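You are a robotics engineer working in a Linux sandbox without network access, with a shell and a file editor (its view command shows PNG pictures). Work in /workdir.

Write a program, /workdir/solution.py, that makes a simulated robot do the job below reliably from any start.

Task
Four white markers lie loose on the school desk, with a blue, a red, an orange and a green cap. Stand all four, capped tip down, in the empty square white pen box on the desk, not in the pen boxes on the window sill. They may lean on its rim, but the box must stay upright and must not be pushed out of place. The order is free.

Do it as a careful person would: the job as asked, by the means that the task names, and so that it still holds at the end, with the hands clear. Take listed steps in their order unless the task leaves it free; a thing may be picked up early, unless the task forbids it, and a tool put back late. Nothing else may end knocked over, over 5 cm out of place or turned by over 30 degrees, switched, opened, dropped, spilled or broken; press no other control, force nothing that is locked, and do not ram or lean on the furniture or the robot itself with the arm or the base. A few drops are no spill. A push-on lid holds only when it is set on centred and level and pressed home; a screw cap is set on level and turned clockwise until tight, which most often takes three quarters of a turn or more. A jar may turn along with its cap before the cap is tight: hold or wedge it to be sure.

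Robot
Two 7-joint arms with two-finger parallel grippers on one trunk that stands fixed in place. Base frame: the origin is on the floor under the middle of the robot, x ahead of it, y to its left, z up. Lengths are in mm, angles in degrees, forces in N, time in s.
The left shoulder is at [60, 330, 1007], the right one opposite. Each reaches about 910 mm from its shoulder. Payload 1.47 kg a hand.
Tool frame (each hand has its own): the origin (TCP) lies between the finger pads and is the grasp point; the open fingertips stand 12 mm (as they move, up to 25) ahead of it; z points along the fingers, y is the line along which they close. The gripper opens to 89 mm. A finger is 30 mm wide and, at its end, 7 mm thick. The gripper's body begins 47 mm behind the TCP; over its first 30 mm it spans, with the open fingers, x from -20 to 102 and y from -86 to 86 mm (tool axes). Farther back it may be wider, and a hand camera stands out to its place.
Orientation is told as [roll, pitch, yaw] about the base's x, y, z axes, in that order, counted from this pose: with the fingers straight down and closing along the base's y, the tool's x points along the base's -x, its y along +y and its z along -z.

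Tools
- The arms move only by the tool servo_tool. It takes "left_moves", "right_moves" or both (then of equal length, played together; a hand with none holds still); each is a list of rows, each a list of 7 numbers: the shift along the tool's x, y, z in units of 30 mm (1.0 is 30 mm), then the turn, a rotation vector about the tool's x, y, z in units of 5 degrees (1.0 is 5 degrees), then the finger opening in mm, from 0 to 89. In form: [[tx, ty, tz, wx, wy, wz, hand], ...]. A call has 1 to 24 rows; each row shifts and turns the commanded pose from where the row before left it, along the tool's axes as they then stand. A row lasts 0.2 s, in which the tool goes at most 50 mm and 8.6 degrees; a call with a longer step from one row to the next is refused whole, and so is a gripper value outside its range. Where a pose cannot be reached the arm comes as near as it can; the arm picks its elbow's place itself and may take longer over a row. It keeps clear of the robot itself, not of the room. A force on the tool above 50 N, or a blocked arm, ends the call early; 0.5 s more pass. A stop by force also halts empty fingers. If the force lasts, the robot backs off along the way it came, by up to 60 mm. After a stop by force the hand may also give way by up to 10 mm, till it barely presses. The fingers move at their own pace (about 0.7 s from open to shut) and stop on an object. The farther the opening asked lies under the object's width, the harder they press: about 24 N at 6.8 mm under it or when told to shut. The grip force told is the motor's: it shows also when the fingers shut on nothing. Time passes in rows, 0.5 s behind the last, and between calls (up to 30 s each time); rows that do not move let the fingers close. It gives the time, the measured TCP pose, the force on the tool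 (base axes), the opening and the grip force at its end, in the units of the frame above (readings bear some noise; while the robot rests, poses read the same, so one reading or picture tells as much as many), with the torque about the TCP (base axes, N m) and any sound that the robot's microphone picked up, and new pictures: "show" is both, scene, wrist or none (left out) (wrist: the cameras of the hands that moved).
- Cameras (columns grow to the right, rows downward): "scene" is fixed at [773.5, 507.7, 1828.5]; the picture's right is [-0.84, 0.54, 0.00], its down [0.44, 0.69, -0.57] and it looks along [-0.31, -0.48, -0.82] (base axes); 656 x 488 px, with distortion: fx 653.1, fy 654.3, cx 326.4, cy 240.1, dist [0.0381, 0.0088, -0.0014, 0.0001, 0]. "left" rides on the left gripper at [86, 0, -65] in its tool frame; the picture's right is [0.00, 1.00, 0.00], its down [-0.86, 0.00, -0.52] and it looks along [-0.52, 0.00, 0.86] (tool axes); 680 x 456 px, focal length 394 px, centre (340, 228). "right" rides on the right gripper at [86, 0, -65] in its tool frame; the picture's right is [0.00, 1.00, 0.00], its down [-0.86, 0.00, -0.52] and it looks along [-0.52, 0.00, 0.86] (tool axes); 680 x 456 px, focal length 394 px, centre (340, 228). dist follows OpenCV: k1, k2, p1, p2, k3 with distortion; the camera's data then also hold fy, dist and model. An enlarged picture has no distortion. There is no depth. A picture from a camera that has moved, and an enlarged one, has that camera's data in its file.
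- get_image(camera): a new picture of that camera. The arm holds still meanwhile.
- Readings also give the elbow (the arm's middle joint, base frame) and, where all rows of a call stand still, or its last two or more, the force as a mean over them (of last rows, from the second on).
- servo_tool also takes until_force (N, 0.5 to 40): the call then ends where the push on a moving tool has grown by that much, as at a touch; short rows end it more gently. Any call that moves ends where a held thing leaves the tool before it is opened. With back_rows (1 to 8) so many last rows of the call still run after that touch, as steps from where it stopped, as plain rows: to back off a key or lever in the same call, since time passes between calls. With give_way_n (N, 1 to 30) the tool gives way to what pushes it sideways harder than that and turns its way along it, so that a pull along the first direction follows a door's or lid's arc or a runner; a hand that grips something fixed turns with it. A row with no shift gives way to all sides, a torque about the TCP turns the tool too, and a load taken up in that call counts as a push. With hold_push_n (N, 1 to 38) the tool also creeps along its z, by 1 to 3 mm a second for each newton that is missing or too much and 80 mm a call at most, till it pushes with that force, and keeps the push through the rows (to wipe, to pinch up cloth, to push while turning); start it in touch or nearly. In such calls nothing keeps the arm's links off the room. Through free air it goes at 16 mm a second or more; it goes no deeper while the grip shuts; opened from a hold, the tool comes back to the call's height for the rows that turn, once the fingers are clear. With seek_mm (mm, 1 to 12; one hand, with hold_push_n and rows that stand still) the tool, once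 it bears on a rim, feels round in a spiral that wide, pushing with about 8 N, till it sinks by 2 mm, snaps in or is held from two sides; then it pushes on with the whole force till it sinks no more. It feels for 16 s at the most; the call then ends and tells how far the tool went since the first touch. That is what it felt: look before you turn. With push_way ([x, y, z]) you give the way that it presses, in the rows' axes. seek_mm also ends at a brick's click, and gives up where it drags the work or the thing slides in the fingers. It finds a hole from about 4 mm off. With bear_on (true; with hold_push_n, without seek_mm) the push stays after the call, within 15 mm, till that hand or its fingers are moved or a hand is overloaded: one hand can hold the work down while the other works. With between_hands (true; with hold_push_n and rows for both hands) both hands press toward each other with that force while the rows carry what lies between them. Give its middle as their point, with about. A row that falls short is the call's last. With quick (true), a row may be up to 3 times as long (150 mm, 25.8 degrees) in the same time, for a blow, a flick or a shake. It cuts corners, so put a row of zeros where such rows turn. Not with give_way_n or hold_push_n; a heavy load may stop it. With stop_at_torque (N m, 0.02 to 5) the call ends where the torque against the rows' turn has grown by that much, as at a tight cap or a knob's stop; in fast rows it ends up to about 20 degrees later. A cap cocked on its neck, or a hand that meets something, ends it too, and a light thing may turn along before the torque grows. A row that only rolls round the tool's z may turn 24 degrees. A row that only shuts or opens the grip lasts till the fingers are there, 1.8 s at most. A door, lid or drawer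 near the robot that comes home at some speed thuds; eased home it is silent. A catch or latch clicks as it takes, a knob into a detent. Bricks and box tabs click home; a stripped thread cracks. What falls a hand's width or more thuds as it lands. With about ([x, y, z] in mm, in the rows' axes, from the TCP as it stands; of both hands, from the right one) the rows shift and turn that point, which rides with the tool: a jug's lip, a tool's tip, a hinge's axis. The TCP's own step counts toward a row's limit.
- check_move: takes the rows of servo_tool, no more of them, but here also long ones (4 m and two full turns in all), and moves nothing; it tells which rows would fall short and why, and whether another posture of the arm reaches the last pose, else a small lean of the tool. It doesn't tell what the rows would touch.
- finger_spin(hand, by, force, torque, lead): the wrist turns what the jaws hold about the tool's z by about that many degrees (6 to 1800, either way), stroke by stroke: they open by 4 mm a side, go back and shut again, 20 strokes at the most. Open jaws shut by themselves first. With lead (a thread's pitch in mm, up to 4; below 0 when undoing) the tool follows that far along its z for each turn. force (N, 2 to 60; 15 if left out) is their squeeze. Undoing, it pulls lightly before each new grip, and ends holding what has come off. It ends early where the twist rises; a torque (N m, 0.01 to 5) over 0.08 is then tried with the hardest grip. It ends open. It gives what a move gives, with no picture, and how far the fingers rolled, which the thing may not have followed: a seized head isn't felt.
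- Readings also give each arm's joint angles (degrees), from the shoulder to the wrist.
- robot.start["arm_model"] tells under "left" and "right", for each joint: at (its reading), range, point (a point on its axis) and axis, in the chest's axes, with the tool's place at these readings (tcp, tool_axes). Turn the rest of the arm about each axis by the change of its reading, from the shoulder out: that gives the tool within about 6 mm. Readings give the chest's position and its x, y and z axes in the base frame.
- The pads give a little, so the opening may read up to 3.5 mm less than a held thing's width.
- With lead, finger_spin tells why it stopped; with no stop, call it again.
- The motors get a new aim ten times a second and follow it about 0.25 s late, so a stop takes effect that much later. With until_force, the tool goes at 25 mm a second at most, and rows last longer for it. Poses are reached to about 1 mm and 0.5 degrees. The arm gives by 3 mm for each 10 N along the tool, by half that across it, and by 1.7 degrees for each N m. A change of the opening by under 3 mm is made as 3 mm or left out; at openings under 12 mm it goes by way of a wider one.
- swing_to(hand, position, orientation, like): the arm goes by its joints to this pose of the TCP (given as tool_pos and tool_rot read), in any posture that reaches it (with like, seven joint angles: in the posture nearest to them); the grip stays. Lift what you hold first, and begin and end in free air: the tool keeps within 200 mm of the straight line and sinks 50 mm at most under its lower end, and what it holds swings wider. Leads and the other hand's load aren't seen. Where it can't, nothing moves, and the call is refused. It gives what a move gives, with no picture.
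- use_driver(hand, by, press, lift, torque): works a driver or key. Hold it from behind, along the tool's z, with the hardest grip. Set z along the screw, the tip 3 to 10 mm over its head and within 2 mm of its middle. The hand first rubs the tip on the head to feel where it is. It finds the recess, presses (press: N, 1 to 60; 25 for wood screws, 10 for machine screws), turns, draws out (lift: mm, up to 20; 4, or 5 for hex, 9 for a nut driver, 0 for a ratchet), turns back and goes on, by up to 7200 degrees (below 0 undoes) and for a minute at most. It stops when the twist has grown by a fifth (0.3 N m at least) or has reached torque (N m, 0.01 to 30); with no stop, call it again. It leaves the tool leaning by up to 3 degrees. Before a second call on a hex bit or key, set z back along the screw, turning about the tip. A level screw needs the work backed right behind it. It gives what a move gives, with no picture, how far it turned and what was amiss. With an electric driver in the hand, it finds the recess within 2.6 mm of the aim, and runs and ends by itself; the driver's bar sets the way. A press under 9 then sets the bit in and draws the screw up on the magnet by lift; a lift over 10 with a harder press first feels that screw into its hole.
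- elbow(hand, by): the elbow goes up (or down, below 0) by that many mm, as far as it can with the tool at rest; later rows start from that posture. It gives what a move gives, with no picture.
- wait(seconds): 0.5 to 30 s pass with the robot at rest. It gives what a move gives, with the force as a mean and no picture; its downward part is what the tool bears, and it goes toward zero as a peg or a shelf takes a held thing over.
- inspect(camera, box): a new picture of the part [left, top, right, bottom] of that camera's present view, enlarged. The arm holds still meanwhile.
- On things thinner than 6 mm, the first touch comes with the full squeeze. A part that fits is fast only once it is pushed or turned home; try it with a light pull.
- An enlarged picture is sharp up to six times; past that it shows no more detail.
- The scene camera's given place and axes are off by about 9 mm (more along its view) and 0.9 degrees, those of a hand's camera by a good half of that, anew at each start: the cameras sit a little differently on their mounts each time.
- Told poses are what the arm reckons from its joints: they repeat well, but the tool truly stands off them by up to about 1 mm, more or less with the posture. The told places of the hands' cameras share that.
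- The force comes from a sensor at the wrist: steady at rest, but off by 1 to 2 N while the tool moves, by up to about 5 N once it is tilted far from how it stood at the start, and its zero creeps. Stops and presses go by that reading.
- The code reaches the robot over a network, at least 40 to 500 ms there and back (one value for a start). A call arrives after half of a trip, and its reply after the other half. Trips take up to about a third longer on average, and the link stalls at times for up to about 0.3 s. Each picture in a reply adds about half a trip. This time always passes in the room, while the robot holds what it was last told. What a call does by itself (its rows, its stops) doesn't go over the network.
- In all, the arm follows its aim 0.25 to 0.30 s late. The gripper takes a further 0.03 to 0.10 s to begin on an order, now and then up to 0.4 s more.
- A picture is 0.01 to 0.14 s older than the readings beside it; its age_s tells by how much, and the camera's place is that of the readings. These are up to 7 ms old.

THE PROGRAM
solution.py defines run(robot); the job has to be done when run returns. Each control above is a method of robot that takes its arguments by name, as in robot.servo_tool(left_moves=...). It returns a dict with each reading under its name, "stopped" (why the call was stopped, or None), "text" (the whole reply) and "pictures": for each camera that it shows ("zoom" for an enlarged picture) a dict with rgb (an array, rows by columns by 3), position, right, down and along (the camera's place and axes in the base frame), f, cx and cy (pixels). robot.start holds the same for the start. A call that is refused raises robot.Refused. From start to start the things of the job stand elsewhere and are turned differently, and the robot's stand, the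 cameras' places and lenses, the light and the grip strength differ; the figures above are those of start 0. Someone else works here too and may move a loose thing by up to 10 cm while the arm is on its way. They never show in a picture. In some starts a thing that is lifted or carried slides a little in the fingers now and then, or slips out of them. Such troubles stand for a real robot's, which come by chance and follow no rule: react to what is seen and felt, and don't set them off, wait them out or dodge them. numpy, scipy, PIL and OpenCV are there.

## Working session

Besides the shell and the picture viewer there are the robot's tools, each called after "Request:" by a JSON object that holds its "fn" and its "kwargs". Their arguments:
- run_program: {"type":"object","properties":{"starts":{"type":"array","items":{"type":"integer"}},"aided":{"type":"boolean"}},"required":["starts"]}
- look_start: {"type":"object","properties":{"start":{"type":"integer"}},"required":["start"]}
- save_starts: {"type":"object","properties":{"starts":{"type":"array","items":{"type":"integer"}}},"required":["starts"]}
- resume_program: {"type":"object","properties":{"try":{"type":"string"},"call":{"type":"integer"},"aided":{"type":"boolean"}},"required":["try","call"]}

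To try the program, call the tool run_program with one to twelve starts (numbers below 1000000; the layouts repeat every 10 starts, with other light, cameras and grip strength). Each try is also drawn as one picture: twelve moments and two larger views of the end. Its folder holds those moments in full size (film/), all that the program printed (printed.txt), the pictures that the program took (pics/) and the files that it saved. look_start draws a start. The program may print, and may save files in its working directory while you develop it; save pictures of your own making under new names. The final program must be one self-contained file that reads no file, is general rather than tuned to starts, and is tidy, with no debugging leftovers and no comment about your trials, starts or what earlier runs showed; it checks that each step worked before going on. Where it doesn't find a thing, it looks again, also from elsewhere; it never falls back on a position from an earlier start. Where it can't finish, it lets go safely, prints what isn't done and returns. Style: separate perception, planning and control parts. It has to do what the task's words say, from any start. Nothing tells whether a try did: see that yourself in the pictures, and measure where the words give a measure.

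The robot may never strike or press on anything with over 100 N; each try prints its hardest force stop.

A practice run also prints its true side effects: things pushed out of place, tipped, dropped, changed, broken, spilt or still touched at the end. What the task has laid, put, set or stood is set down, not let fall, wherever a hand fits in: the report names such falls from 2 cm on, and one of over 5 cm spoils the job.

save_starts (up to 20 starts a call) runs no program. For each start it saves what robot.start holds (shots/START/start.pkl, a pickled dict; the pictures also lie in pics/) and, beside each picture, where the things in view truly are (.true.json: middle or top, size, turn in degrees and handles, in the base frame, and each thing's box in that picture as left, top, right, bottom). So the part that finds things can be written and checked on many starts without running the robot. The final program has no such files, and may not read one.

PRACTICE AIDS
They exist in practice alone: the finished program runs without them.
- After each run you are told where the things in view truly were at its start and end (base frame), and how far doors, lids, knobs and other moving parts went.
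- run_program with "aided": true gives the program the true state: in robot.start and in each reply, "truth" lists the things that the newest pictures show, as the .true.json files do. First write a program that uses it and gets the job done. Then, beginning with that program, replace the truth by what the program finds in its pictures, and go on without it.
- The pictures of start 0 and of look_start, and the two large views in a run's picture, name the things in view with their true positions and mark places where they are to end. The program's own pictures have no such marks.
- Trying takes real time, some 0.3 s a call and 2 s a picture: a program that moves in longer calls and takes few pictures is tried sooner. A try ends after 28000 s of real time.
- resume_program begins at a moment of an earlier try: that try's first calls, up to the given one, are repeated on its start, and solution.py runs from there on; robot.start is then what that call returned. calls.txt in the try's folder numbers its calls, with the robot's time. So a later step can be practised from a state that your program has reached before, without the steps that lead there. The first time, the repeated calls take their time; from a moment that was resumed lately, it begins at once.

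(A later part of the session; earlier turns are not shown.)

```bash
cd /workdir; sed 's/next_marker\///; s/ F\[.*\]//' runs/007_start4/trace.txt | cut -c1-175 | head -90; grep -B3 PRINT runs/007_start0/trace.txt | grep -v "^--" | cut -c1-120 | head -24; grep standing runs/007_start*/trace.txt
```

```text
1 look_round/survey/park/move servo right t1.4 p[399.6, -240.1, 1066.8] r[0.2, -0.2, 0.0] q[76, -39, -44, 123, -26, 87, -139] g88.9 
2 look_round/survey/views_from/get_ready/park/move servo left t2.6 p[399.5, 239.7, 1065.9] r[0.1, -0.2, -0.2] q[55, -30, -30, 124, -15, 82, -150] g88.9 
3 look_round/survey/views_from/get_ready swing left t7.0 p[400.1, 240.1, 1067.2] r[-15.7, 8.5, -2.4] q[-75, 73, 126, 117, -39, 103, -121] g88.9 
4 look_round/survey/views_from/get_ready/reaches check left every row is in reach
5 look_round/survey/views_from/move servo left t8.8 p[525.3, 89.7, 1040.9] r[-15.3, 8.8, -2.2] q[-40, 61, 103, 90, -45, 94, -122] g88.9 
6 look_round/survey/views_from/view get_i left
7 look_round/survey/views_from/move servo left t11.2 p[584.1, 57.2, 999.2] r[-13.1, 30.3, 58.2] q[-43, 63, 93, 95, -39, 68, -70] g88.9 
8 look_round/survey/views_from/view get_i left
9 look_round/survey/park/move servo left t13.6 p[400.0, 240.7, 1065.2] r[-0.5, -0.3, 61.6] q[-85, 54, 130, 122, -39, 97, -64] g88.9 
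10 look_round/survey/views_from/get_ready/reaches check right every row is in reach
11 look_round/survey/views_from/get_ready/move servo right t15.1 p[399.6, -239.0, 1066.7] r[15.2, 8.6, 2.3] q[80, -43, -54, 120, -16, 88, -146] g88.9 
12 look_round/survey/views_from/move servo right t16.7 p[525.3, -89.9, 1042.6] r[15.6, 8.9, 2.5] q[139, -30, -102, 92, -12, 80, -144] g88.9 
13 look_round/survey/views_from/view get_i right
14 look_round/survey/views_from/move servo right t19.2 p[585.5, -59.1, 998.9] r[13.4, 30.2, -58.5] q[145, -31, -115, 97, 4, 58, -96] g88.9 
15 look_round/survey/views_from/view get_i right
16 look_round/survey/park/move servo right t21.8 p[400.4, -240.0, 1066.2] r[0.2, 0.1, -62.0] q[130, 41, -134, 123, 28, 89, -132] g88.9 
17 look_round/box_views/watch/get_ready swing left t32.7 p[400.2, 240.1, 1066.8] r[-59.0, 12.0, 0.7] q[-83, -26, 52, 128, 62, 116, 149] g88.9 
18 look_round/box_views/watch/get_ready/reaches check left every row is in reach
19 look_round/box_views/watch/move servo left t35.1 p[656.8, 189.4, 962.7] r[-59.0, 12.5, 0.5] q[-35, 44, 43, 83, 32, 73, 176] g88.9 
20 look_round/box_views/watch/get_ready swing right t39.0 p[399.6, -240.1, 1066.9] r[59.0, 12.1, -0.5] q[75, -72, -67, 135, -6, 68, -149] g88.9 
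21 look_round/box_views/watch/get_ready/reaches check right every row is in reach
22 look_round/box_views/watch/move servo right t41.5 p[658.4, -159.5, 961.0] r[59.0, 12.4, -0.4] q[130, -73, -97, 85, -14, 65, -157] g88.9 
23 look_round/box_views/view get_i left
24 look_round/box_views/view get_i right
25 prepare/get_ready/park/move servo right t52.0 p[399.0, -238.2, 1067.9] r[-0.1, -0.3, -7.9] q[78, -40, -44, 123, -27, 88, -130] g88.9 
26 prepare/get_ready swing right t57.1 p[400.0, -239.8, 1066.8] r[-0.2, -0.1, -12.7] q[-86, 52, 130, 121, -37, 96, -115] g88.9 
27 prepare/get_ready/reaches check right every row is in reach
28 grasp/move servo right t59.9 p[534.0, -9.4, 897.4] r[0.1, 0.1, -13.1] q[-18, 46, 70, 96, -45, 72, -106] g35.3 
29 grasp/view get_i left
30 grasp/seen_near/view get_i right
31 grasp/move servo right t62.2 p[610.9, -27.1, 775.2] r[0.1, 0.0, -12.6] q[-10, 61, 57, 83, -54, 65, -111] g35.3 
32 grasp/seen_near/view get_i right
33 grasp/feel servo right t64.0 p[610.7, -28.5, 753.3] r[0.0, 0.0, -12.9] q[-9, 63, 55, 83, -55, 63, -110] g35.3 
34 grasp/feel servo right t65.7 p[612.4, -27.7, 745.6] r[0.0, 0.0, -12.9] q[-9, 64, 55, 82, -55, 63, -110] g35.3 stopped in row 6 (right hand): the force on the tool changed b
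35 grasp/move servo right t66.5 p[611.2, -27.9, 748.6] r[0.1, 0.0, -12.9] q[-9, 63, 55, 83, -55, 63, -110] g35.3 
36 grasp/set_fingers servo right t68.0 p[611.2, -28.0, 748.5] r[0.0, 0.0, -12.6] q[-9, 63, 55, 83, -55, 63, -110] g16.1 
37 grasp/seen_near/view get_i right
38 move servo right t73.6 p[581.0, -25.8, 971.3] r[-165.7, -90.0, 168.5] q[9, 17, 36, 132, -137, 71, -30] g16.1 
39 move servo right t75.5 p[702.8, 14.5, 998.2] r[-169.0, -90.0, 172.0] q[9, 33, 33, 105, -143, 61, -41] g16.1 
40 insert/aim/view get_i left
41 insert/aim/view get_i right
42 insert/move servo right t77.0 p[704.9, 17.9, 1000.9] r[-3.4, -87.7, 6.3] q[8, 33, 33, 103, -140, 58, -44] g16.1 
43 insert/feel servo right t81.0 p[704.2, 19.3, 919.8] r[-3.6, -87.7, 6.6] q[11, 42, 32, 103, -146, 66, -38] g16.1 
44 insert/feel servo right t84.0 p[733.4, 19.3, 868.2] r[2.2, -77.2, 0.8] q[10, 49, 31, 93, -141, 54, -44] g16.1 
45 insert/feel servo right t86.9 p[733.4, 19.9, 849.3] r[2.1, -77.3, 1.0] q[10, 52, 30, 92, -143, 55, -43] g16.1 stopped in row 11 (right hand): the force on the tool changed 
46 insert/set_fingers servo right t88.1 p[733.4, 19.9, 849.3] r[2.1, -77.3, 1.0] q[10, 52, 30, 92, -143, 55, -43] g25.9 
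47 insert/move servo right t90.5 p[674.6, 16.2, 972.1] r[1.8, -77.2, 1.3] q[8, 29, 34, 107, -130, 50, -47] g25.9 
48 box_views/watch/get_ready/park/move servo right t93.5 p[400.5, -238.8, 1068.1] r[0.1, -0.4, 2.8] q[14, -25, 0, 124, 0, 80, -168] g25.9 
49 box_views/watch/get_ready swing right t95.9 p[400.0, -239.2, 1066.6] r[58.9, 12.3, -0.8] q[75, -73, -67, 135, -6, 68, -148] g25.9 
50 box_views/watch/get_ready/reaches check right every row is in reach
51 box_views/watch/move servo right t99.0 p[655.3, -156.8, 963.3] r[59.0, 12.2, -0.7] q[130, -73, -97, 86, -14, 64, -156] g88.9 
52 box_views/view get_i left
53 box_views/view get_i right
standing [([32.0, 31.0], 0.44), ([33.0, 3.0], 0.42), ([33.0, 16.0], 0.42), ([-23.0, -21.0], 0.41), ([-19.0, -37.0], 0.4), ([-8.0, -43.0], 0.39), ([15.0, -43.0], 0.37)]
54 prepare/get_ready/park/move servo left t104.6 p[399.5, 238.3, 1068.1] r[-0.4, -0.5, 7.8] q[94, 74, -132, 118, 53, 116, 148] g88.9 
55 prepare/get_ready swing left t112.0 p[400.0, 239.8, 1066.5] r[0.1, 0.2, -11.4] q[-89, 49, 130, 122, -35, 95, -141] g88.9 
56 prepare/get_ready/reaches check left every row is in reach
57 grasp/move servo left t114.8 p[533.8, 58.0, 897.5] r[-0.1, 0.0, -11.4] q[-27, 41, 72, 103, -42, 68, -134] g36.0 
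58 grasp/view get_i right
59 grasp/seen_near/view get_i left
60 grasp/move servo left t117.1 p[610.8, 40.8, 775.8] r[0.0, -0.1, -11.4] q[-11, 59, 55, 85, -52, 64, -136] g36.0 
61 grasp/seen_near/view get_i left
62 grasp/feel servo left t118.8 p[610.3, 40.8, 753.8] r[0.0, -0.1, -12.0] q[-10, 61, 54, 85, -53, 62, -136] g36.0 
63 grasp/feel servo left t120.7 p[610.6, 41.4, 743.9] r[0.1, -0.1, -12.0] q[-10, 62, 53, 85, -54, 61, -136] g36.0 stopped in row 6 (left hand): the force on the tool changed b
64 grasp/move servo left t121.5 p[610.6, 41.5, 746.9] r[0.0, -0.1, -12.0] q[-10, 61, 53, 85, -54, 61, -136] g36.4 
65 grasp/set_fingers servo left t122.7 p[610.6, 41.5, 746.7] r[0.0, -0.1, -11.7] q[-10, 61, 53, 85, -53, 61, -136] g16.1 
66 grasp/seen_near/view get_i left
67 move servo left t128.3 p[581.3, 45.7, 971.4] r[6.9, -89.8, -10.1] q[-10, 18, 53, 136, -141, 72, -32] g16.1 
68 move servo left t130.0 p[687.2, 5.5, 997.2] r[23.9, -89.9, -27.1] q[-6, 34, 48, 112, -147, 66, -44] g16.1 
69 insert/aim/view get_i right
70 insert/aim/view get_i left
71 insert/move servo left t131.6 p[686.8, 6.8, 995.1] r[29.6, -90.0, -32.8] q[-6, 34, 48, 112, -147, 66, -44] g16.1 
72 insert/feel servo left t135.5 p[686.1, 6.6, 910.7] r[2.1, -89.3, -4.8] q[-2, 45, 44, 112, -153, 74, -40] g16.1 
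73 insert/feel servo left t138.4 p[696.8, -19.7, 861.3] r[47.1, -77.9, -49.5] q[4, 52, 41, 103, -148, 68, -53] g16.1 
74 insert/feel servo left t141.0 p[697.6, -19.4, 844.9] r[47.3, -78.0, -49.6] q[4, 54, 40, 102, -149, 70, -52] g16.1 stopped in row 10 (left hand): the force on the tool chang
75 insert/set_fingers servo left t142.3 p[697.8, -18.2, 845.1] r[47.3, -78.0, -49.6] q[4, 54, 40, 102, -149, 70, -52] g25.9 
76 insert/move servo left t144.5 p[638.0, -16.2, 962.8] r[47.0, -77.9, -49.4] q[-4, 33, 51, 116, -136, 67, -56] g25.9 
77 box_views/watch/get_ready/park/move servo left t147.7 p[399.1, 239.6, 1064.7] r[-0.5, -0.6, -10.4] q[16, -26, -1, 126, 0, 79, -175] g25.9 
78 box_views/watch/get_ready swing left t154.9 p[400.1, 240.3, 1066.9] r[-59.0, 12.3, 0.7] q[-83, -26, 52, 128, 62, 116, 149] g25.9 
79 box_views/watch/get_ready/reaches check left every row is in reach
80 box_views/watch/move servo left t157.2 p[659.3, 189.2, 961.6] r[-59.1, 12.2, 0.2] q[-35, 45, 44, 82, 32, 73, 176] g88.9 
81 box_views/view get_i left
82 box_views/view get_i right
standing [([34.0, -20.0], 0.51), ([-26.0, -3.0], 0.49), ([-38.0, -0.0], 0.46), ([15.0, -44.0], 0.43), ([-11.0, -43.0], 0.42), ([-24.0, -31.0], 0.42), ([-15.0, -22.0], 0.41)]
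83 prepare/get_ready/park/move servo left t163.9 p[399.7, 239.3, 1065.5] r[0.0, -0.3, 7.4] q[95, 74, -132, 119, 52, 115, 148] g88.9 
84 prepare/get_ready swing left t174.3 p[400.5, 240.7, 1067.0] r[0.0, 0.2, 86.7] q[-35, -33, 37, 124, 19, 84, -98] g88.9 
85 prepare/get_ready/reaches check left every row is in reach
86 grasp/move servo left t177.6 p[583.7, 114.1, 897.3] r[0.0, -0.2, 86.3] q[-20, 32, 51, 98, -28, 63, -53] g36.0 
87 grasp/view get_i right
88 grasp/seen_near/view get_i left
59 next_marker/grasp/seen_near/view get_i left
60 next_marker/grasp/move servo left t120.5 p[537.8, 140.6, 771.9] r[-0.1, 0.1, 87.0] q[-42, 64, 76, 113, -70, 68, -29] 
61 next_marker/grasp/seen_near/view get_i left
PRINT Looking again: the blue marker does not lie where it was seen.
91 next_marker/grasp/set_fingers servo left t171.8 p[539.4, 141.4, 747.7] r[0.3, -0.1, 87.0] q[-41, 69, 75, 112, -75, 69
92 next_marker/grasp/seen_near/view get_i left
93 next_marker/grasp/set_fingers servo left t173.3 p[539.4, 141.4, 747.7] r[0.3, -0.1, 87.0] q[-41, 69, 75, 112, -75, 69
PRINT Looking again: the blue marker does not lie where it was seen.
117 next_marker/grasp/seen_near/view get_i left
118 next_marker/grasp/move servo left t219.6 p[537.2, 140.4, 772.3] r[0.0, 0.2, 87.1] q[-42, 64, 76, 113, -70, 68, -29] 
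119 next_marker/grasp/seen_near/view get_i left
PRINT Looking again: the blue marker does not lie where it was seen.
178 next_marker/grasp/set_fingers servo left t325.1 p[561.2, 207.4, 747.7] r[-0.1, 0.0, 87.7] q[-19, 34, 34, 116, -31, 3
179 next_marker/grasp/seen_near/view get_i left
180 next_marker/grasp/set_fingers servo left t326.6 p[561.2, 207.4, 747.6] r[-0.1, 0.0, 87.7] q[-19, 34, 34, 116, -31, 3
PRINT Looking again: the blue marker does not lie where it was seen.
204 next_marker/grasp/seen_near/view get_i left
205 next_marker/grasp/move servo left t373.4 p[560.5, 206.4, 771.3] r[0.0, 0.1, 87.5] q[-43, 50, 64, 114, -56, 55, -42] 
206 next_marker/grasp/seen_near/view get_i left
PRINT Looking again: the blue marker does not lie where it was seen.
236 next_marker/grasp/set_fingers servo left t427.7 p[561.1, 207.0, 747.8] r[0.0, 0.4, 87.7] q[-42, 52, 61, 114, -59, 53
237 next_marker/grasp/seen_near/view get_i left
238 next_marker/grasp/set_fingers servo left t429.2 p[560.7, 207.4, 747.8] r[0.0, 0.4, 87.7] q[-42, 52, 61, 114, -59, 53
PRINT Looking again: the blue marker does not lie where it was seen.
runs/007_start0/trace.txt:standing [([32.0, 36.0], 0.62), ([-30.0, -21.0], 0.51), ([-29.0, 28.0], 0.49), ([-29.0, -29.0], 0.47), ([15.0, 7.0], 0.47), ([-17.0, -37.0], 0.46), ([-35.0, -7.0], 0.44)]
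runs/007_start0/trace.txt:standing [([33.0, 34.0], 0.61), ([32.0, -35.0], 0.6), ([12.0, 1.0], 0.6), ([-28.0, 28.0], 0.55), ([-30.0, -21.0], 0.54), ([24.0, -17.0], 0.51), ([23.0, 17.0], 0.51)]
runs/007_start0/trace.txt:standing [([32.0, -36.0], 0.66), ([16.0, -31.0], 0.62), ([36.0, 38.0], 0.59), ([2.0, -7.0], 0.58), ([7.0, -18.0], 0.58), ([-10.0, -27.0], 0.55), ([4.0, -40.0], 0.54)]
runs/007_start4/trace.txt:standing [([32.0, 31.0], 0.44), ([33.0, 3.0], 0.42), ([33.0, 16.0], 0.42), ([-23.0, -21.0], 0.41), ([-19.0, -37.0], 0.4), ([-8.0, -43.0], 0.39), ([15.0, -43.0], 0.37)]
runs/007_start4/trace.txt:standing [([34.0, -20.0], 0.51), ([-26.0, -3.0], 0.49), ([-38.0, -0.0], 0.46), ([15.0, -44.0], 0.43), ([-11.0, -43.0], 0.42), ([-24.0, -31.0], 0.42), ([-15.0, -22.0], 0.41)]
runs/007_start4/trace.txt:standing [([-22.0, -5.0], 0.57), ([-29.0, -3.0], 0.53), ([-7.0, -26.0], 0.51), ([-15.0, 8.0], 0.49), ([-6.0, -42.0], 0.49), ([15.0, -44.0], 0.47), ([-19.0, -23.0], 0.46)]
runs/007_start4/trace.txt:standing [([19.0, -17.0], 0.58), ([-21.0, -6.0], 0.58), ([-9.0, -24.0], 0.55), ([-30.0, -4.0], 0.54), ([-7.0, -38.0], 0.53), ([2.0, -13.0], 0.52), ([32.0, 4.0], 0.48)]
```

```bash
cd /workdir; ls; cat build.sh; wc -l src/*.py dev/*.py; cat src/a_head.py
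```

```text
__pycache__
build.sh
dev
pics
runs
shots
solution.py
src
start0
#!/bin/sh
cd /workdir
cat src/a_head.py src/b_perc.py src/c_plan.py src/d_ctrl.py > dev/P.py
if [ "$1" = dev ]; then cat dev/P.py dev/wrap.py > solution.py; else cp dev/P.py solution.py; fi
python3 -m py_compile solution.py && wc -l solution.py
   185 src/a_head.py
   417 src/b_perc.py
   351 src/c_plan.py
   333 src/d_ctrl.py
  1286 dev/P.py
    36 dev/cal.py
    13 dev/crop.py
     9 dev/data.py
    18 dev/e1.py
    47 dev/e2.py
    74 dev/e3.py
    17 dev/ext.py
    21 dev/g1.py
    20 dev/ikfit.py
    31 dev/kin.py
    34 dev/lamp.py
    39 dev/lib.py
     9 dev/m2.py
    12 dev/mont.py
     9 dev/show.py
    29 dev/t1.py
    23 dev/t2.py
    21 dev/t3.py
    27 dev/t4.py
    25 dev/t5.py
    24 dev/t6.py
    18 dev/t7.py
    10 dev/tr.py
    20 dev/tr2.py
    28 dev/wrap.py
  3186 total
"""Stand the four markers, cap down, in the white pen box on the desk.

Each marker is pinched near its tail from above, tipped upright low over the desk, carried over
the box and set down on the box's floor so that it leans into a place of its own. The free hand
watches the box and the marker from the side. Lengths are in mm and angles in degrees.
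"""
import itertools
from dataclasses import dataclass

import cv2
import numpy as np
from scipy.optimize import least_squares
from scipy.spatial.transform import Rotation

# ======================================================================================
# Shapes and geometry
# ======================================================================================

HANDS = ("left", "right")
SIDE = {"left": 1, "right": -1}
OTHER = {"left": "right", "right": "left"}
COLOURS = ("red", "orange", "green", "blue")
UP = np.array([0.0, 0.0, 1.0])

MARKER_LENGTH, MARKER_RADIUS, CAP_LENGTH, BARREL_RADIUS = 129.0, 8.1, 43.0, 7.6
BOX_HALF, BOX_HEIGHT, BOX_WALL, BOX_FLOOR = 37.5, 100.0, 2.5, 3.5

TOOL_DOWN = np.diag([-1.0, 1.0, -1.0])
CAMERA_PLACE = np.array([86.0, 0.0, -65.0])
CAMERA_AXES = np.array([[0.0, 1.0, 0.0], [-0.8556, 0.0, -0.5176], [-0.5176, 0.0, 0.8556]]).T


def unit(v):
    v = np.asarray(v, float)
    return v / np.maximum(np.linalg.norm(v, axis=-1, keepdims=True), 1e-9)


def dot(a, b):
    return (a * b).sum(-1, keepdims=True)


def heading(yaw):
    """The level unit vector(s) at this yaw."""
    a = np.radians(yaw)
    return np.stack([np.cos(a), np.sin(a), np.zeros_like(a)], -1)


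def yaw_of(v):
    return float(np.degrees(np.arctan2(v[1], v[0])))


def wrap(angle, period=360.0):
    return (angle + period / 2) % period - period / 2


def turn(axis, angle):
    return Rotation.from_rotvec(unit(axis) * np.radians(angle)).as_matrix()


def turn_between(a, b):
    """The smallest rotation that takes the unit vector a to b."""
    return turn(np.cross(a, b), np.degrees(np.arccos(np.clip(a @ b, -1, 1))))


def grid(*ranges):
    return np.stack(np.meshgrid(*ranges, indexing="ij"), -1).reshape(-1, len(ranges)).astype(float)


def ramp(x, low, high):
    """0 at low, 1 at high, straight in between."""
    return np.clip((x - low) / (high - low), 0, 1)


@dataclass
class Pose:
    """A place and its axes (the columns) in the base frame."""
    place: np.ndarray
    axes: np.ndarray

    def to_base(self, points):
        return points @ self.axes.T + self.place

    def to_local(self, points):
        return (points - self.place) @ self.axes

    def shifted(self, by):
        return Pose(self.place + by, self.axes)

    def apart(self, other):
        """Distance and angle to another pose."""
        angle = Rotation.from_matrix(self.axes.T @ other.axes).magnitude()
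        return float(np.linalg.norm(other.place - self.place)), float(np.degrees(angle))

    def way_to(self, other, step, angle_step):
        """Evenly spaced poses from here (left out) to another pose."""
        distance, angle = self.apart(other)
        count = int(max(1, np.ceil(distance / step), np.ceil(angle / angle_step)))
        spin = Rotation.from_matrix(self.axes.T @ other.axes).as_rotvec()
        return [Pose(self.place + (other.place - self.place) * t,
                     self.axes @ Rotation.from_rotvec(spin * t).as_matrix())
                for t in np.arange(1, count + 1) / count]


@dataclass
class Marker:
    """The middle of the cap's end, and the direction from there to the tail."""
    tip: np.ndarray
    axis: np.ndarray

    def at(self, along):
        return self.tip + np.multiply.outer(along, self.axis)

    @property
    def middle(self):
        return self.at(MARKER_LENGTH / 2)

    def to_base(self, pose):
        return Marker(pose.to_base(self.tip), pose.axes @ self.axis)

    def to_local(self, pose):
        return Marker(pose.to_local(self.tip), self.axis @ pose.axes)

    def apart(self, other):
        """How far the ends lie from another marker's, at the most."""
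        ends = np.array([0.0, MARKER_LENGTH])
        return float(np.linalg.norm(self.at(ends) - other.at(ends), axis=1).max())


@dataclass
class Box:
    """The middle of the pen box's underside, and the yaw of one of its sides."""
    foot: np.ndarray
    yaw: float

    @property
    def pose(self):
        return Pose(self.foot, turn(UP, self.yaw))


@dataclass
class Scene:
    """The desk's height, the box, the markers outside it by colour, and those in it in its frame."""
    desk: float
    box: Box
    lying: dict
    standing: list


def in_hand(rows):
    """Rows of [grip's distance from the tail, y, z, droop] as tips and axes in the tool frame."""
    droop = np.radians(rows[:, 3])
    axes = -np.stack([np.cos(droop), np.zeros_like(droop), np.sin(droop)], -1)
    return rows[:, :3] * [0, 1, 1] - axes * (MARKER_LENGTH - rows[:, :1]), axes


def fingertip_ahead(opening):
    """How far the fingertips stand ahead of the TCP."""
    return 25.0 - 13.0 * (opening / 89.0) ** 2.7


def hand_blocks(opening):
    """The hand as blocks [lowest corner, highest corner] in its tool frame, fingers first."""
    gap, end = opening / 2, fingertip_ahead(opening)
    finger = np.array([[[-15, gap, end - 11], [15, gap + 7, end]],
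                       [[-15, gap, end - 45], [15, gap + 14, end - 11]],
                       [[-15, gap + 4, -47], [15, gap + 20, end - 36]],
                       [[-8, gap + 14, -70], [8, min(gap + 54, 86), end - 52]]])
    mirrored = np.sort(finger * [1, -1, 1], axis=1)
    body = np.array([[[-20, -57, -77], [28, 57, -47]],
                     [[-28, -55, -110], [32, 55, -77]],
                     [[-38, -60, -180], [38, 60, -110]],
                     [[-57, -18, -125], [-28, 18, -84]],
                     [[32, -7, -132], [80, 7, -92]],
                     [[78, -16, -80], [103, 16, -65]],
                     [[78, -16, -101], [111, 16, -80]]])
    return np.concatenate([finger, mirrored, body])


FINGER_BLOCKS = 8


def block_corners(blocks):
    pick = grid([0, 1], [0, 1], [0, 1])
    return blocks[:, :1] * (1 - pick) + blocks[:, 1:] * pick
```

```bash
cd /workdir; cat src/b_perc.py
```

```text
# ======================================================================================
# Perception
# ======================================================================================

CAP_HUES = {"red": (0, 11), "orange": (26, 14), "green": (130, 30), "blue": (220, 20)}  # middle, spread
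MARKER_SEEN, BOX_SEEN = 0.42, 0.42  # the least match that counts


class Camera:
    """What is learned about a hand camera: how it sits on its mount, and its colour cast."""

    def __init__(self):
        self.shift, self.twist, self.white = np.zeros(3), np.zeros(3), np.ones(3, np.float32)

    def learn_white(self, views):
        """White is the least warm of the bright and nearly grey colours in view."""
        pixels = np.concatenate([cv2.blur(v.rgb, (3, 3))[::3, ::3].reshape(-1, 3) for v in views]) + 1.0
        red, green, blue = np.log(pixels).T
        warmth, tint = red - blue, green - (red + blue) / 2
        grey = (np.abs(tint) < 0.06) & (warmth > -0.35) & (green > np.median(green)) & (pixels.max(1) < 252)
        if grey.sum() > 100:
            low, high = np.percentile(warmth[grey], [2, 12])
            white = pixels[grey & (warmth >= low) & (warmth <= high)].mean(0)
            self.white = (white / white.mean()).astype(np.float32)
        for view in views:
            view.layers.clear()


class View:
    """One picture of a hand camera. Hands in the picture are masked out."""

    def __init__(self, picture, camera, hands):
        self.rgb = np.ascontiguousarray(picture["rgb"])
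        self.camera, self.hands = camera, hands
        self.f, self.centre = float(picture["f"]), np.array([picture["cx"], picture["cy"]]) - 0.5
        self.told = Pose(np.array(picture["position"], float),
                         np.array([picture["right"], picture["down"], picture["along"]], float).T)
        self.layers = {}

    @property
    def pose(self):
        twist = Rotation.from_rotvec(self.camera.twist, degrees=True).as_matrix()
        return Pose(self.told.to_base(self.camera.shift), self.told.axes @ twist)

    def project(self, points):
        local = self.pose.to_local(points)
        pixels = local[..., :2] * (self.f / np.maximum(local[..., 2:], 1.0)) + self.centre
        return np.where(local[..., 2:] > 1.0, np.clip(pixels, -2000, 2000), -2000).astype(np.float32)

    def on_level(self, pixels, height):
        """Where the rays of these pixels come down to a height; those that don't are left out."""
        pose = self.pose
        rays = np.c_[(pixels - self.centre) / self.f, np.ones(len(pixels))] @ pose.axes.T
        rays = rays[rays[:, 2] < -0.2]
        return pose.place + rays * (height - pose.place[2]) / rays[:, 2:]

    def layer(self, name, blur=0.0):
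        """The picture as 'colour', 'open' (not hidden by a hand), 'white' or a cap's colour."""
        if (name, blur) not in self.layers:
            self.layers[name, blur] = (cv2.GaussianBlur(self.layer(name), (0, 0), blur) if blur
                                       else self._make_layer(name).astype(np.float32))
        return self.layers[name, blur]

    def sample(self, name, pixels, blur=0.0):
        flat = pixels.reshape(-1, 2)
        padded = np.concatenate([flat, np.zeros((512 - len(flat) % 512, 2), np.float32)]).reshape(-1, 512, 2)
        layer = self.layer(name, blur)
        values = cv2.remap(layer, padded, None, cv2.INTER_LINEAR)
        return values.reshape(-1, *layer.shape[2:])[:len(flat)].reshape(*pixels.shape[:-1], *layer.shape[2:])

    def _make_layer(self, name):
        if name == "colour":
            return self.rgb / self.camera.white
        if name == "open":
            return self._not_hidden()
        colour = self.layer("colour", 0.8)
        if name == "white":
            red, green, blue = np.moveaxis(np.log(colour + 4), -1, 0)
            return (ramp(red - blue, 0.42, 0.2) * ramp(red - blue, -0.45, -0.25)
                    * ramp(np.abs(green - (red + blue) / 2), 0.16, 0.08) * ramp(colour[..., 1], 15, 35))
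        hue, saturation, value = np.moveaxis(cv2.cvtColor(colour, cv2.COLOR_RGB2HSV), -1, 0)
        middle, spread = CAP_HUES[name]
        return (ramp(np.abs(wrap(hue - middle)), spread + 3, spread - 3)
                * ramp(saturation, 0.42, 0.56) * ramp(value, 25, 50))

    def _not_hidden(self):
        hidden = np.zeros(self.rgb.shape[:2], np.uint8)
        for pose, opening in self.hands:
            for corners in pose.to_base(block_corners(hand_blocks(opening))):
                if self.pose.to_local(corners)[:, 2].min() > 25:
                    cv2.fillConvexPoly(hidden, cv2.convexHull(self.project(corners).astype(np.int32)), 1)
        hidden = cv2.dilate(hidden, np.ones((5, 5), np.uint8))
        hidden[[0, -1]] = hidden[:, [0, -1]] = 1
        return 1 - hidden

    def share(self, name, points):
        """Per row of points: the sum of a layer over those in sight, and their number."""
        pixels = self.project(points)
        seen = self.sample("open", pixels)
        return np.stack([(self.sample(name, pixels) * seen).sum(-1), seen.sum(-1)])

    def contrast(self, points, across, band, weight=1.0):
        """Per row of edge points: the summed contrast across those in sight, and their number."""
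        scale = self.f / np.linalg.norm(points[0].mean(0) - self.pose.place)
        band = max(band, 1.2 / scale)
        blur = max(0.7, 2 ** round(np.log2(band * scale / 2)))
        pixels = self.project(np.stack([points - across * band, points + across * band]))
        inner, outer = self.sample("colour", pixels, blur)
        seen = self.sample("open", pixels).min(0) * weight
        change = np.linalg.norm(inner - outer, axis=-1) / ((inner + outer).mean(-1) / 2 + 25)
        return np.stack([(change / (change + 0.3) * seen).sum(-1), seen.sum(-1)])


# ---- The cameras' mounts and the desk's height, from points seen in several pictures ----

class Matches:
    """Pairs of pixels that show the same point in two of the views."""

    def __init__(self, views):
        self.views = views
        sift = cv2.SIFT_create(2000, contrastThreshold=0.01)
        features = []
        for view in views:
            mask = cv2.erode(view.layer("open").astype(np.uint8), np.ones((15, 15), np.uint8))
            points, marks = sift.detectAndCompute(cv2.cvtColor(view.rgb, cv2.COLOR_RGB2GRAY), mask)
            marks = np.zeros((0, 128), np.float32) if marks is None else marks
            features.append(([(np.array(p.pt) - 0.25 - view.centre) / view.f for p in points],
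                             np.sqrt(marks / (marks.sum(1, keepdims=True) + 1e-6))))
        rows = []
        for (i, a), (j, b) in itertools.combinations(enumerate(features), 2):
            if min(len(a[0]), len(b[0])) > 1 and views[i].told.apart(views[j].told)[0] > 30:
                rows += [[i, *a[0][best.queryIdx], 1, j, *b[0][best.trainIdx], 1]
                         for best, second in cv2.BFMatcher().knnMatch(a[1], b[1], k=2)
                         if best.distance < 0.8 * second.distance]
        self.rows = np.array(rows).reshape(-1, 2, 4)

    def rays(self):
        poses = [view.pose for view in self.views]
        index = self.rows[..., 0].astype(int)
        axes, places = np.array([p.axes for p in poses])[index], np.array([p.place for p in poses])[index]
        return places, unit(np.einsum("nkij,nkj->nki", axes, self.rows[..., 1:]))

    def misses(self):
        """By how many pixels the two rays of each pair miss each other."""
        places, rays = self.rays()
        base = places[:, 1] - places[:, 0]
        spread = np.sqrt((np.cross(rays, base[:, None]) ** 2).sum((1, 2)))
        return self.views[0].f * dot(np.cross(rays[:, 0], rays[:, 1]), base)[:, 0] / spread

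    def points(self):
        places, rays = self.rays()
        normal = np.cross(rays[:, 0], rays[:, 1])
        along = dot(np.cross(places[:, 1] - places[:, 0], rays[:, 1]), normal) / (dot(normal, normal) + 1e-9)
        return (places[:, 0] + rays[:, 0] * along)[(np.abs(self.misses()) < 1.5) & (along[:, 0] > 0)]


def calibrate(cameras, views):
    """Correct the cameras' mounts so that the views agree. Gives the points that they show."""
    matches = Matches(views)
    matches.rows = matches.rows[np.abs(matches.misses()) < 20]
    usual = np.tile([4, 4, 4, 0.4, 0.4, 0.4], len(cameras))

    def errors(x, tolerance):
        for camera, mount in zip(cameras, (x * usual).reshape(-1, 6)):
            camera.shift, camera.twist = mount[:3], mount[3:]
        return np.r_[np.arctan(matches.misses() / tolerance), x / 2]

    x = np.zeros(len(usual))
    for tolerance in (5, 2, 1):
        x = least_squares(errors, x, args=(tolerance,), max_nfev=30).x
    errors(x, 1)
    return matches.points()


def likely_levels(points):
    """The heights at which most of the points lie, the fullest first."""
    heights, levels = points[:, 2], []
    while len(heights) >= 5 and len(levels) < 3:
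        near = np.abs(heights - heights[:, None]) < 8
        levels.append(float(np.median(heights[near[near.sum(1).argmax()]])))
        heights = heights[np.abs(heights - levels[-1]) > 30]
    return levels


# ---- Fitting a known shape to pictures ----

def mean_of(sums, least):
    """The mean from each view's (sum, number); it fades where too few points are in sight."""
    total, number = sum(sums)
    return total / np.maximum(number, least * np.sqrt(len(sums)))


def climb(score, start, steps, band):
    """Refine parameters on ever finer grids. score(rows of parameters, band of the edges)."""
    best, steps = np.array(start, float), np.array(steps, float)
    offsets = grid(*[(-2, -1, 0, 1, 2) if step else (0,) for step in steps])
    offsets = offsets[np.argsort(np.abs(offsets).sum(1), kind="stable")]
    for shrink in (1, 2, 4, 8, 12):
        tried = best + offsets * steps / shrink
        best = tried[score(tried, band / shrink).argmax()]
    return best


def peaks(rows, scores, count, apart):
    """The best rows that differ from each other by more than `apart` in some column."""
    found = []
    while len(rows) and len(found) < count:
        found.append(rows[scores.argmax()])
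        keep = (np.abs(rows - found[-1]) > apart).any(1)
        rows, scores = rows[keep], scores[keep]
    return found


def marker_colours(views, colour, tips, axes):
    """0..1 for each supposed marker: how much its cap has that colour and its barrel is white."""
    tips, axes = tips[:, None], axes[:, None]
    cap = tips + axes * np.linspace(4, CAP_LENGTH - 3, 8)[:, None]
    barrel = tips + axes * np.linspace(CAP_LENGTH + 4, MARKER_LENGTH - 8, 8)[:, None]
    caps, barrels = [], []
    for view in views:
        zigzag = unit(np.cross(axes, view.pose.place - tips)) * np.tile([-4.0, 4.0], 4)[:, None]
        caps.append(view.share(colour, cap + zigzag))
        barrels.append(view.share("white", barrel + zigzag))
    return mean_of(caps, 1), mean_of(barrels, 3)


def marker_edges(views, tips, axes, band):
    """0..1 for each supposed marker: the contrast along its outline and the cap's border."""
    tips, axes = tips[:, None], axes[:, None]
    stations = np.linspace(4, MARKER_LENGTH - 4, 14)[:, None]
    spine, radius = tips + axes * stations, np.where(stations < CAP_LENGTH, MARKER_RADIUS, BARREL_RADIUS)
    arc = np.radians([-36, -18, 0, 18, 36])[:, None]
    sums = []
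    for view in views:
        to_eye = view.pose.place - tips
        ahead = dot(to_eye, axes)
        near = unit(to_eye - axes * ahead)
        side = np.cross(axes, near)
        graze = np.minimum(MARKER_RADIUS / dot(to_eye, near), 0.9)
        edges = [(spine + out * radius, out)
                 for out in (near * graze + sign * side * np.sqrt(1 - graze ** 2) for sign in (-1, 1))]
        for along, face in ((0, np.sign(ahead)), (CAP_LENGTH, 1), (MARKER_LENGTH, np.sign(MARKER_LENGTH - ahead))):
            rim = face * near * np.cos(arc) + side * np.sin(arc)
            edges.append((tips + axes * along + rim * MARKER_RADIUS, axes))
        points = np.concatenate([p for p, _ in edges], 1)
        across = np.concatenate([np.broadcast_to(out, p.shape) for p, out in edges], 1)
        sums.append(view.contrast(points, across, band))
    return mean_of(sums, 20)


def marker_match(views, colour, tips, axes, band):
    cap, barrel = marker_colours(views, colour, tips, axes)
    return cap * barrel * marker_edges(views, tips, axes, band)


def lying(rows):
    """Rows of [middle x, y, z, yaw] as tips and axes."""
    axes = heading(rows[:, 3])
    return rows[:, :3] - axes * MARKER_LENGTH / 2, axes


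def fit_lying_marker(views, colour, guess, free_height=False):
    """Refine a marker that lies level. Gives it and how well it matches (0..1)."""
    def score(rows, band):
        cap, barrel = marker_colours(views, colour, *lying(rows))
        return marker_edges(views, *lying(rows), band) + 0.1 * (cap + barrel)

    row = climb(score, [*guess.middle, yaw_of(guess.axis)], [3, 3, 4 * free_height, 2.5], 3.0)
    tips, axes = lying(row[None])
    return Marker(tips[0], axes[0]), float(marker_match(views, colour, tips, axes, 2.0)[0])


def find_lying_marker(views, colour, desk, free_height=False):
    """The marker of that colour on the desk, or None."""
    guesses, yaws = [], np.arange(0.0, 360.0, 6.0)
    for view in views:
        caps = view.layer(colour, 2.0) * view.layer("open") > 0.6
        places = view.on_level(np.argwhere(caps)[:, ::-1], desk + MARKER_RADIUS)
        places = places[np.unique((places[:, :2] // 5), axis=0, return_index=True)[1]]
        places = places[np.linalg.norm(places - view.pose.place, axis=1) < 800]
        white = view.share("white", places[:, None, None] + heading(yaws)[:, None] * [[35], [60], [85]])
        place, yaw = np.nonzero(mean_of([white], 2) > 0.7)
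        if len(place):
            rows = np.c_[places[place] + heading(yaws[yaw]) * (MARKER_LENGTH - CAP_LENGTH) / 2, yaws[yaw]]
            guesses += peaks(rows, marker_match([view], colour, *lying(rows), 5.0), 4, 25)
    if not guesses:
        return None
    rows = np.array(guesses)
    tips, axes = lying(np.array(peaks(rows, marker_match(views, colour, *lying(rows), 5.0), 3, 12)))
    marker, match = max((fit_lying_marker(views, colour, Marker(*guess), free_height) for guess in zip(tips, axes)),
                        key=lambda fit: fit[1])
    return marker if match > MARKER_SEEN else None


def fit_held_marker(views, colour, tool, grip):
    """The marker between the fingers, in the tool frame, and how well it matches (0..1)."""
    def placed(rows):
        tips, axes = in_hand(rows)
        return tool.to_base(tips), axes @ tool.axes.T

    def score(rows, band):
        return marker_edges(views, *placed(rows), band) * (0.5 + marker_colours(views, colour, *placed(rows))[0])

    rows = grid(grip + np.arange(-18, 19, 6), [-2, 0, 2], [13, 19], np.arange(-20, 101, 2))
    fits = np.array([climb(score, row, [2.5, 1, 2.5, 2], 2.0) for row in peaks(rows, score(rows, 2.0), 3, 8)])
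    scores = score(fits, 1.0)
    tips, axes = in_hand(fits * [1, 0, 1, 1])
    return Marker(tips[scores.argmax()], axes[scores.argmax()]), float(scores.max() / 1.5)


def box_edges(views, rows, band):
    """0..1 for each row of [foot x, y, z, yaw]: the contrast along the box's edges in sight."""
    out = heading(rows[:, 3:] + [0, 90, 180, 270])[:, :, None]
    along = np.cross(UP, out)
    foot, top = rows[:, None, None, :3], UP * BOX_HEIGHT
    run = along * np.linspace(-28, 28, 5)[:, None]
    base = foot + out * BOX_HALF + run
    corner = foot + (out + along) * (BOX_HALF - 1) + UP * np.linspace(10, 90, 5)[:, None]
    sums = []
    for view in views:
        eye = view.pose.place
        facing = dot(eye - foot, out) > BOX_HALF
        edges = [(base + top - out * BOX_WALL * facing, along, np.ones_like(facing)),
                 (base, along, facing),
                 (corner, UP, facing != np.roll(facing, -1, axis=1))]
        points = np.concatenate([p for p, _, _ in edges], 2)
        across = np.concatenate([unit(np.cross(way, eye - p)) for p, way, _ in edges], 2)
        shown = np.concatenate([np.broadcast_to(s[..., 0], p.shape[:3]) for p, _, s in edges], 2)
        count = len(rows)
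        sums.append(view.contrast(points.reshape(count, -1, 3), across.reshape(count, -1, 3), band,
                                  shown.reshape(count, -1)))
    return mean_of(sums, 30)


def box_white(views, feet):
    """0..1 for each supposed foot: how white the space looks that the box would fill."""
    inside = grid([-18, 18], [-18, 18], [15, 50, 85])
    return mean_of([view.share("white", feet[:, None] + inside) for view in views], 8)


def fit_box(views, guess):
    """Refine an upright box. Gives it and how well it matches (0..1)."""
    row = climb(lambda rows, band: box_edges(views, rows, band), [*guess.foot, guess.yaw], [3, 3, 0, 4], 4.0)
    match = ramp(box_white(views, row[None, :3]), 0.2, 0.6) * box_edges(views, row[None], 2.0)
    return Box(row[:3], float(row[3])), float(match[0])


def find_box(views, around, radius):
    """The pen box standing on the desk within a radius of a point on it, or None."""
    offsets = grid(*[np.arange(-radius, radius + 1, 8)] * 2, [0])
    feet = around + offsets[np.linalg.norm(offsets, axis=1) <= radius]
    feet = feet[box_white(views, feet) > 0.5]
    if not len(feet):
        return None
    rows = np.concatenate([np.c_[feet, np.full(len(feet), yaw)] for yaw in range(0, 90, 10)])
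    scores = np.concatenate([box_edges(views, part, 6.0) for part in np.array_split(rows, len(rows) // 1500 + 1)])
    box, match = max((fit_box(views, Box(row[:3], row[3])) for row in peaks(rows, scores, 6, 15)),
                     key=lambda fit: fit[1])
    return box if match > BOX_SEEN else None



def standing(rows):
    """Rows of [tip x, y, tail x, y] in the box's frame as tips and axes in that frame."""
    lean = (rows[:, 2:] - rows[:, :2]) / MARKER_LENGTH
    axes = np.c_[lean, np.sqrt(1 - dot(lean, lean))]
    return np.c_[rows[:, :2], np.full(len(rows), BOX_FLOOR + 1.5)], axes


def standing_match(views, box, rows, band):
    """0..1 for each supposed marker in the box: the contrast along its sides and round its tail."""
    tips, axes = standing(rows)
    tips, axes = tips[:, None], axes[:, None]
    spine = tips + axes * np.linspace(70, MARKER_LENGTH - 4, 9)[:, None]
    circle = heading(np.arange(0.0, 360.0, 36.0))
    radial = unit(circle - axes * dot(circle, axes))
    tail, pose = tips + axes * MARKER_LENGTH, box.pose
    sums = [[], [], []]
    for view in views:
        eye = pose.to_local(view.pose.place)
        at_rim = spine + (eye - spine) * (BOX_HEIGHT - spine[..., 2:]) / (eye - spine)[..., 2:]
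        shown = (spine[..., 2] > BOX_HEIGHT + 4) | (np.abs(at_rim[..., :2]).max(-1) < BOX_HALF - 5)
        side = unit(np.cross(axes, eye - tail))
        for part, (middle, out, weight) in zip(sums, ((spine, side, shown), (spine, -side, shown), (tail, radial, 1))):
            part.append(view.contrast(pose.to_base(middle + out * BARREL_RADIUS), out @ pose.axes.T, band, weight))
    return np.prod([mean_of(part, 4) for part in sums], axis=0) ** (1 / 3)


def find_standing_markers(views, box):
    """The markers that stand in the box, in its frame, each with how well it matches, best first."""
    rows = grid(*[np.arange(-24, 25, 16)] * 2, *[np.arange(-42, 43, 3)] * 2)
    rows = rows[np.abs(rows[:, :2] + (rows[:, 2:] - rows[:, :2]) * 0.76).max(1) < BOX_HALF - MARKER_RADIUS + 2]
    scores = standing_match(views, box, rows, 2.0)
    found = []
    for row in peaks(rows, scores, 7, [np.inf, np.inf, 9, 9]):
        row = climb(lambda rows, band: standing_match(views, box, rows, band), row, [4, 4, 1.5, 1.5], 2.0)
        tips, axes = standing(row[None])
        found.append((Marker(tips[0], axes[0]), float(standing_match(views, box, row[None], 1.0)[0])))
    return sorted(found, key=lambda fit: -fit[1])


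def read_scene(cameras, views):
    """The scene as first seen, or None if the views show no marker or no box."""
    for camera in cameras:
        camera.learn_white([view for view in views if view.camera is camera])
    for level in likely_levels(calibrate(list(cameras), views)):
        found = {colour: find_lying_marker(views, colour, level, free_height=True) for colour in COLOURS}
        found = {colour: marker for colour, marker in found.items() if marker}
        if found:
            middle = np.median([marker.middle for marker in found.values()], axis=0) - MARKER_RADIUS * UP
            box = find_box(views, middle, 450)
            if box:
                lying = {colour: Marker(np.r_[marker.tip[:2], middle[2] + MARKER_RADIUS], marker.axis)
                         for colour, marker in found.items()}
                return Scene(middle[2], Box(box.foot, wrap(box.yaw, 90)), lying, [])
    return None
```

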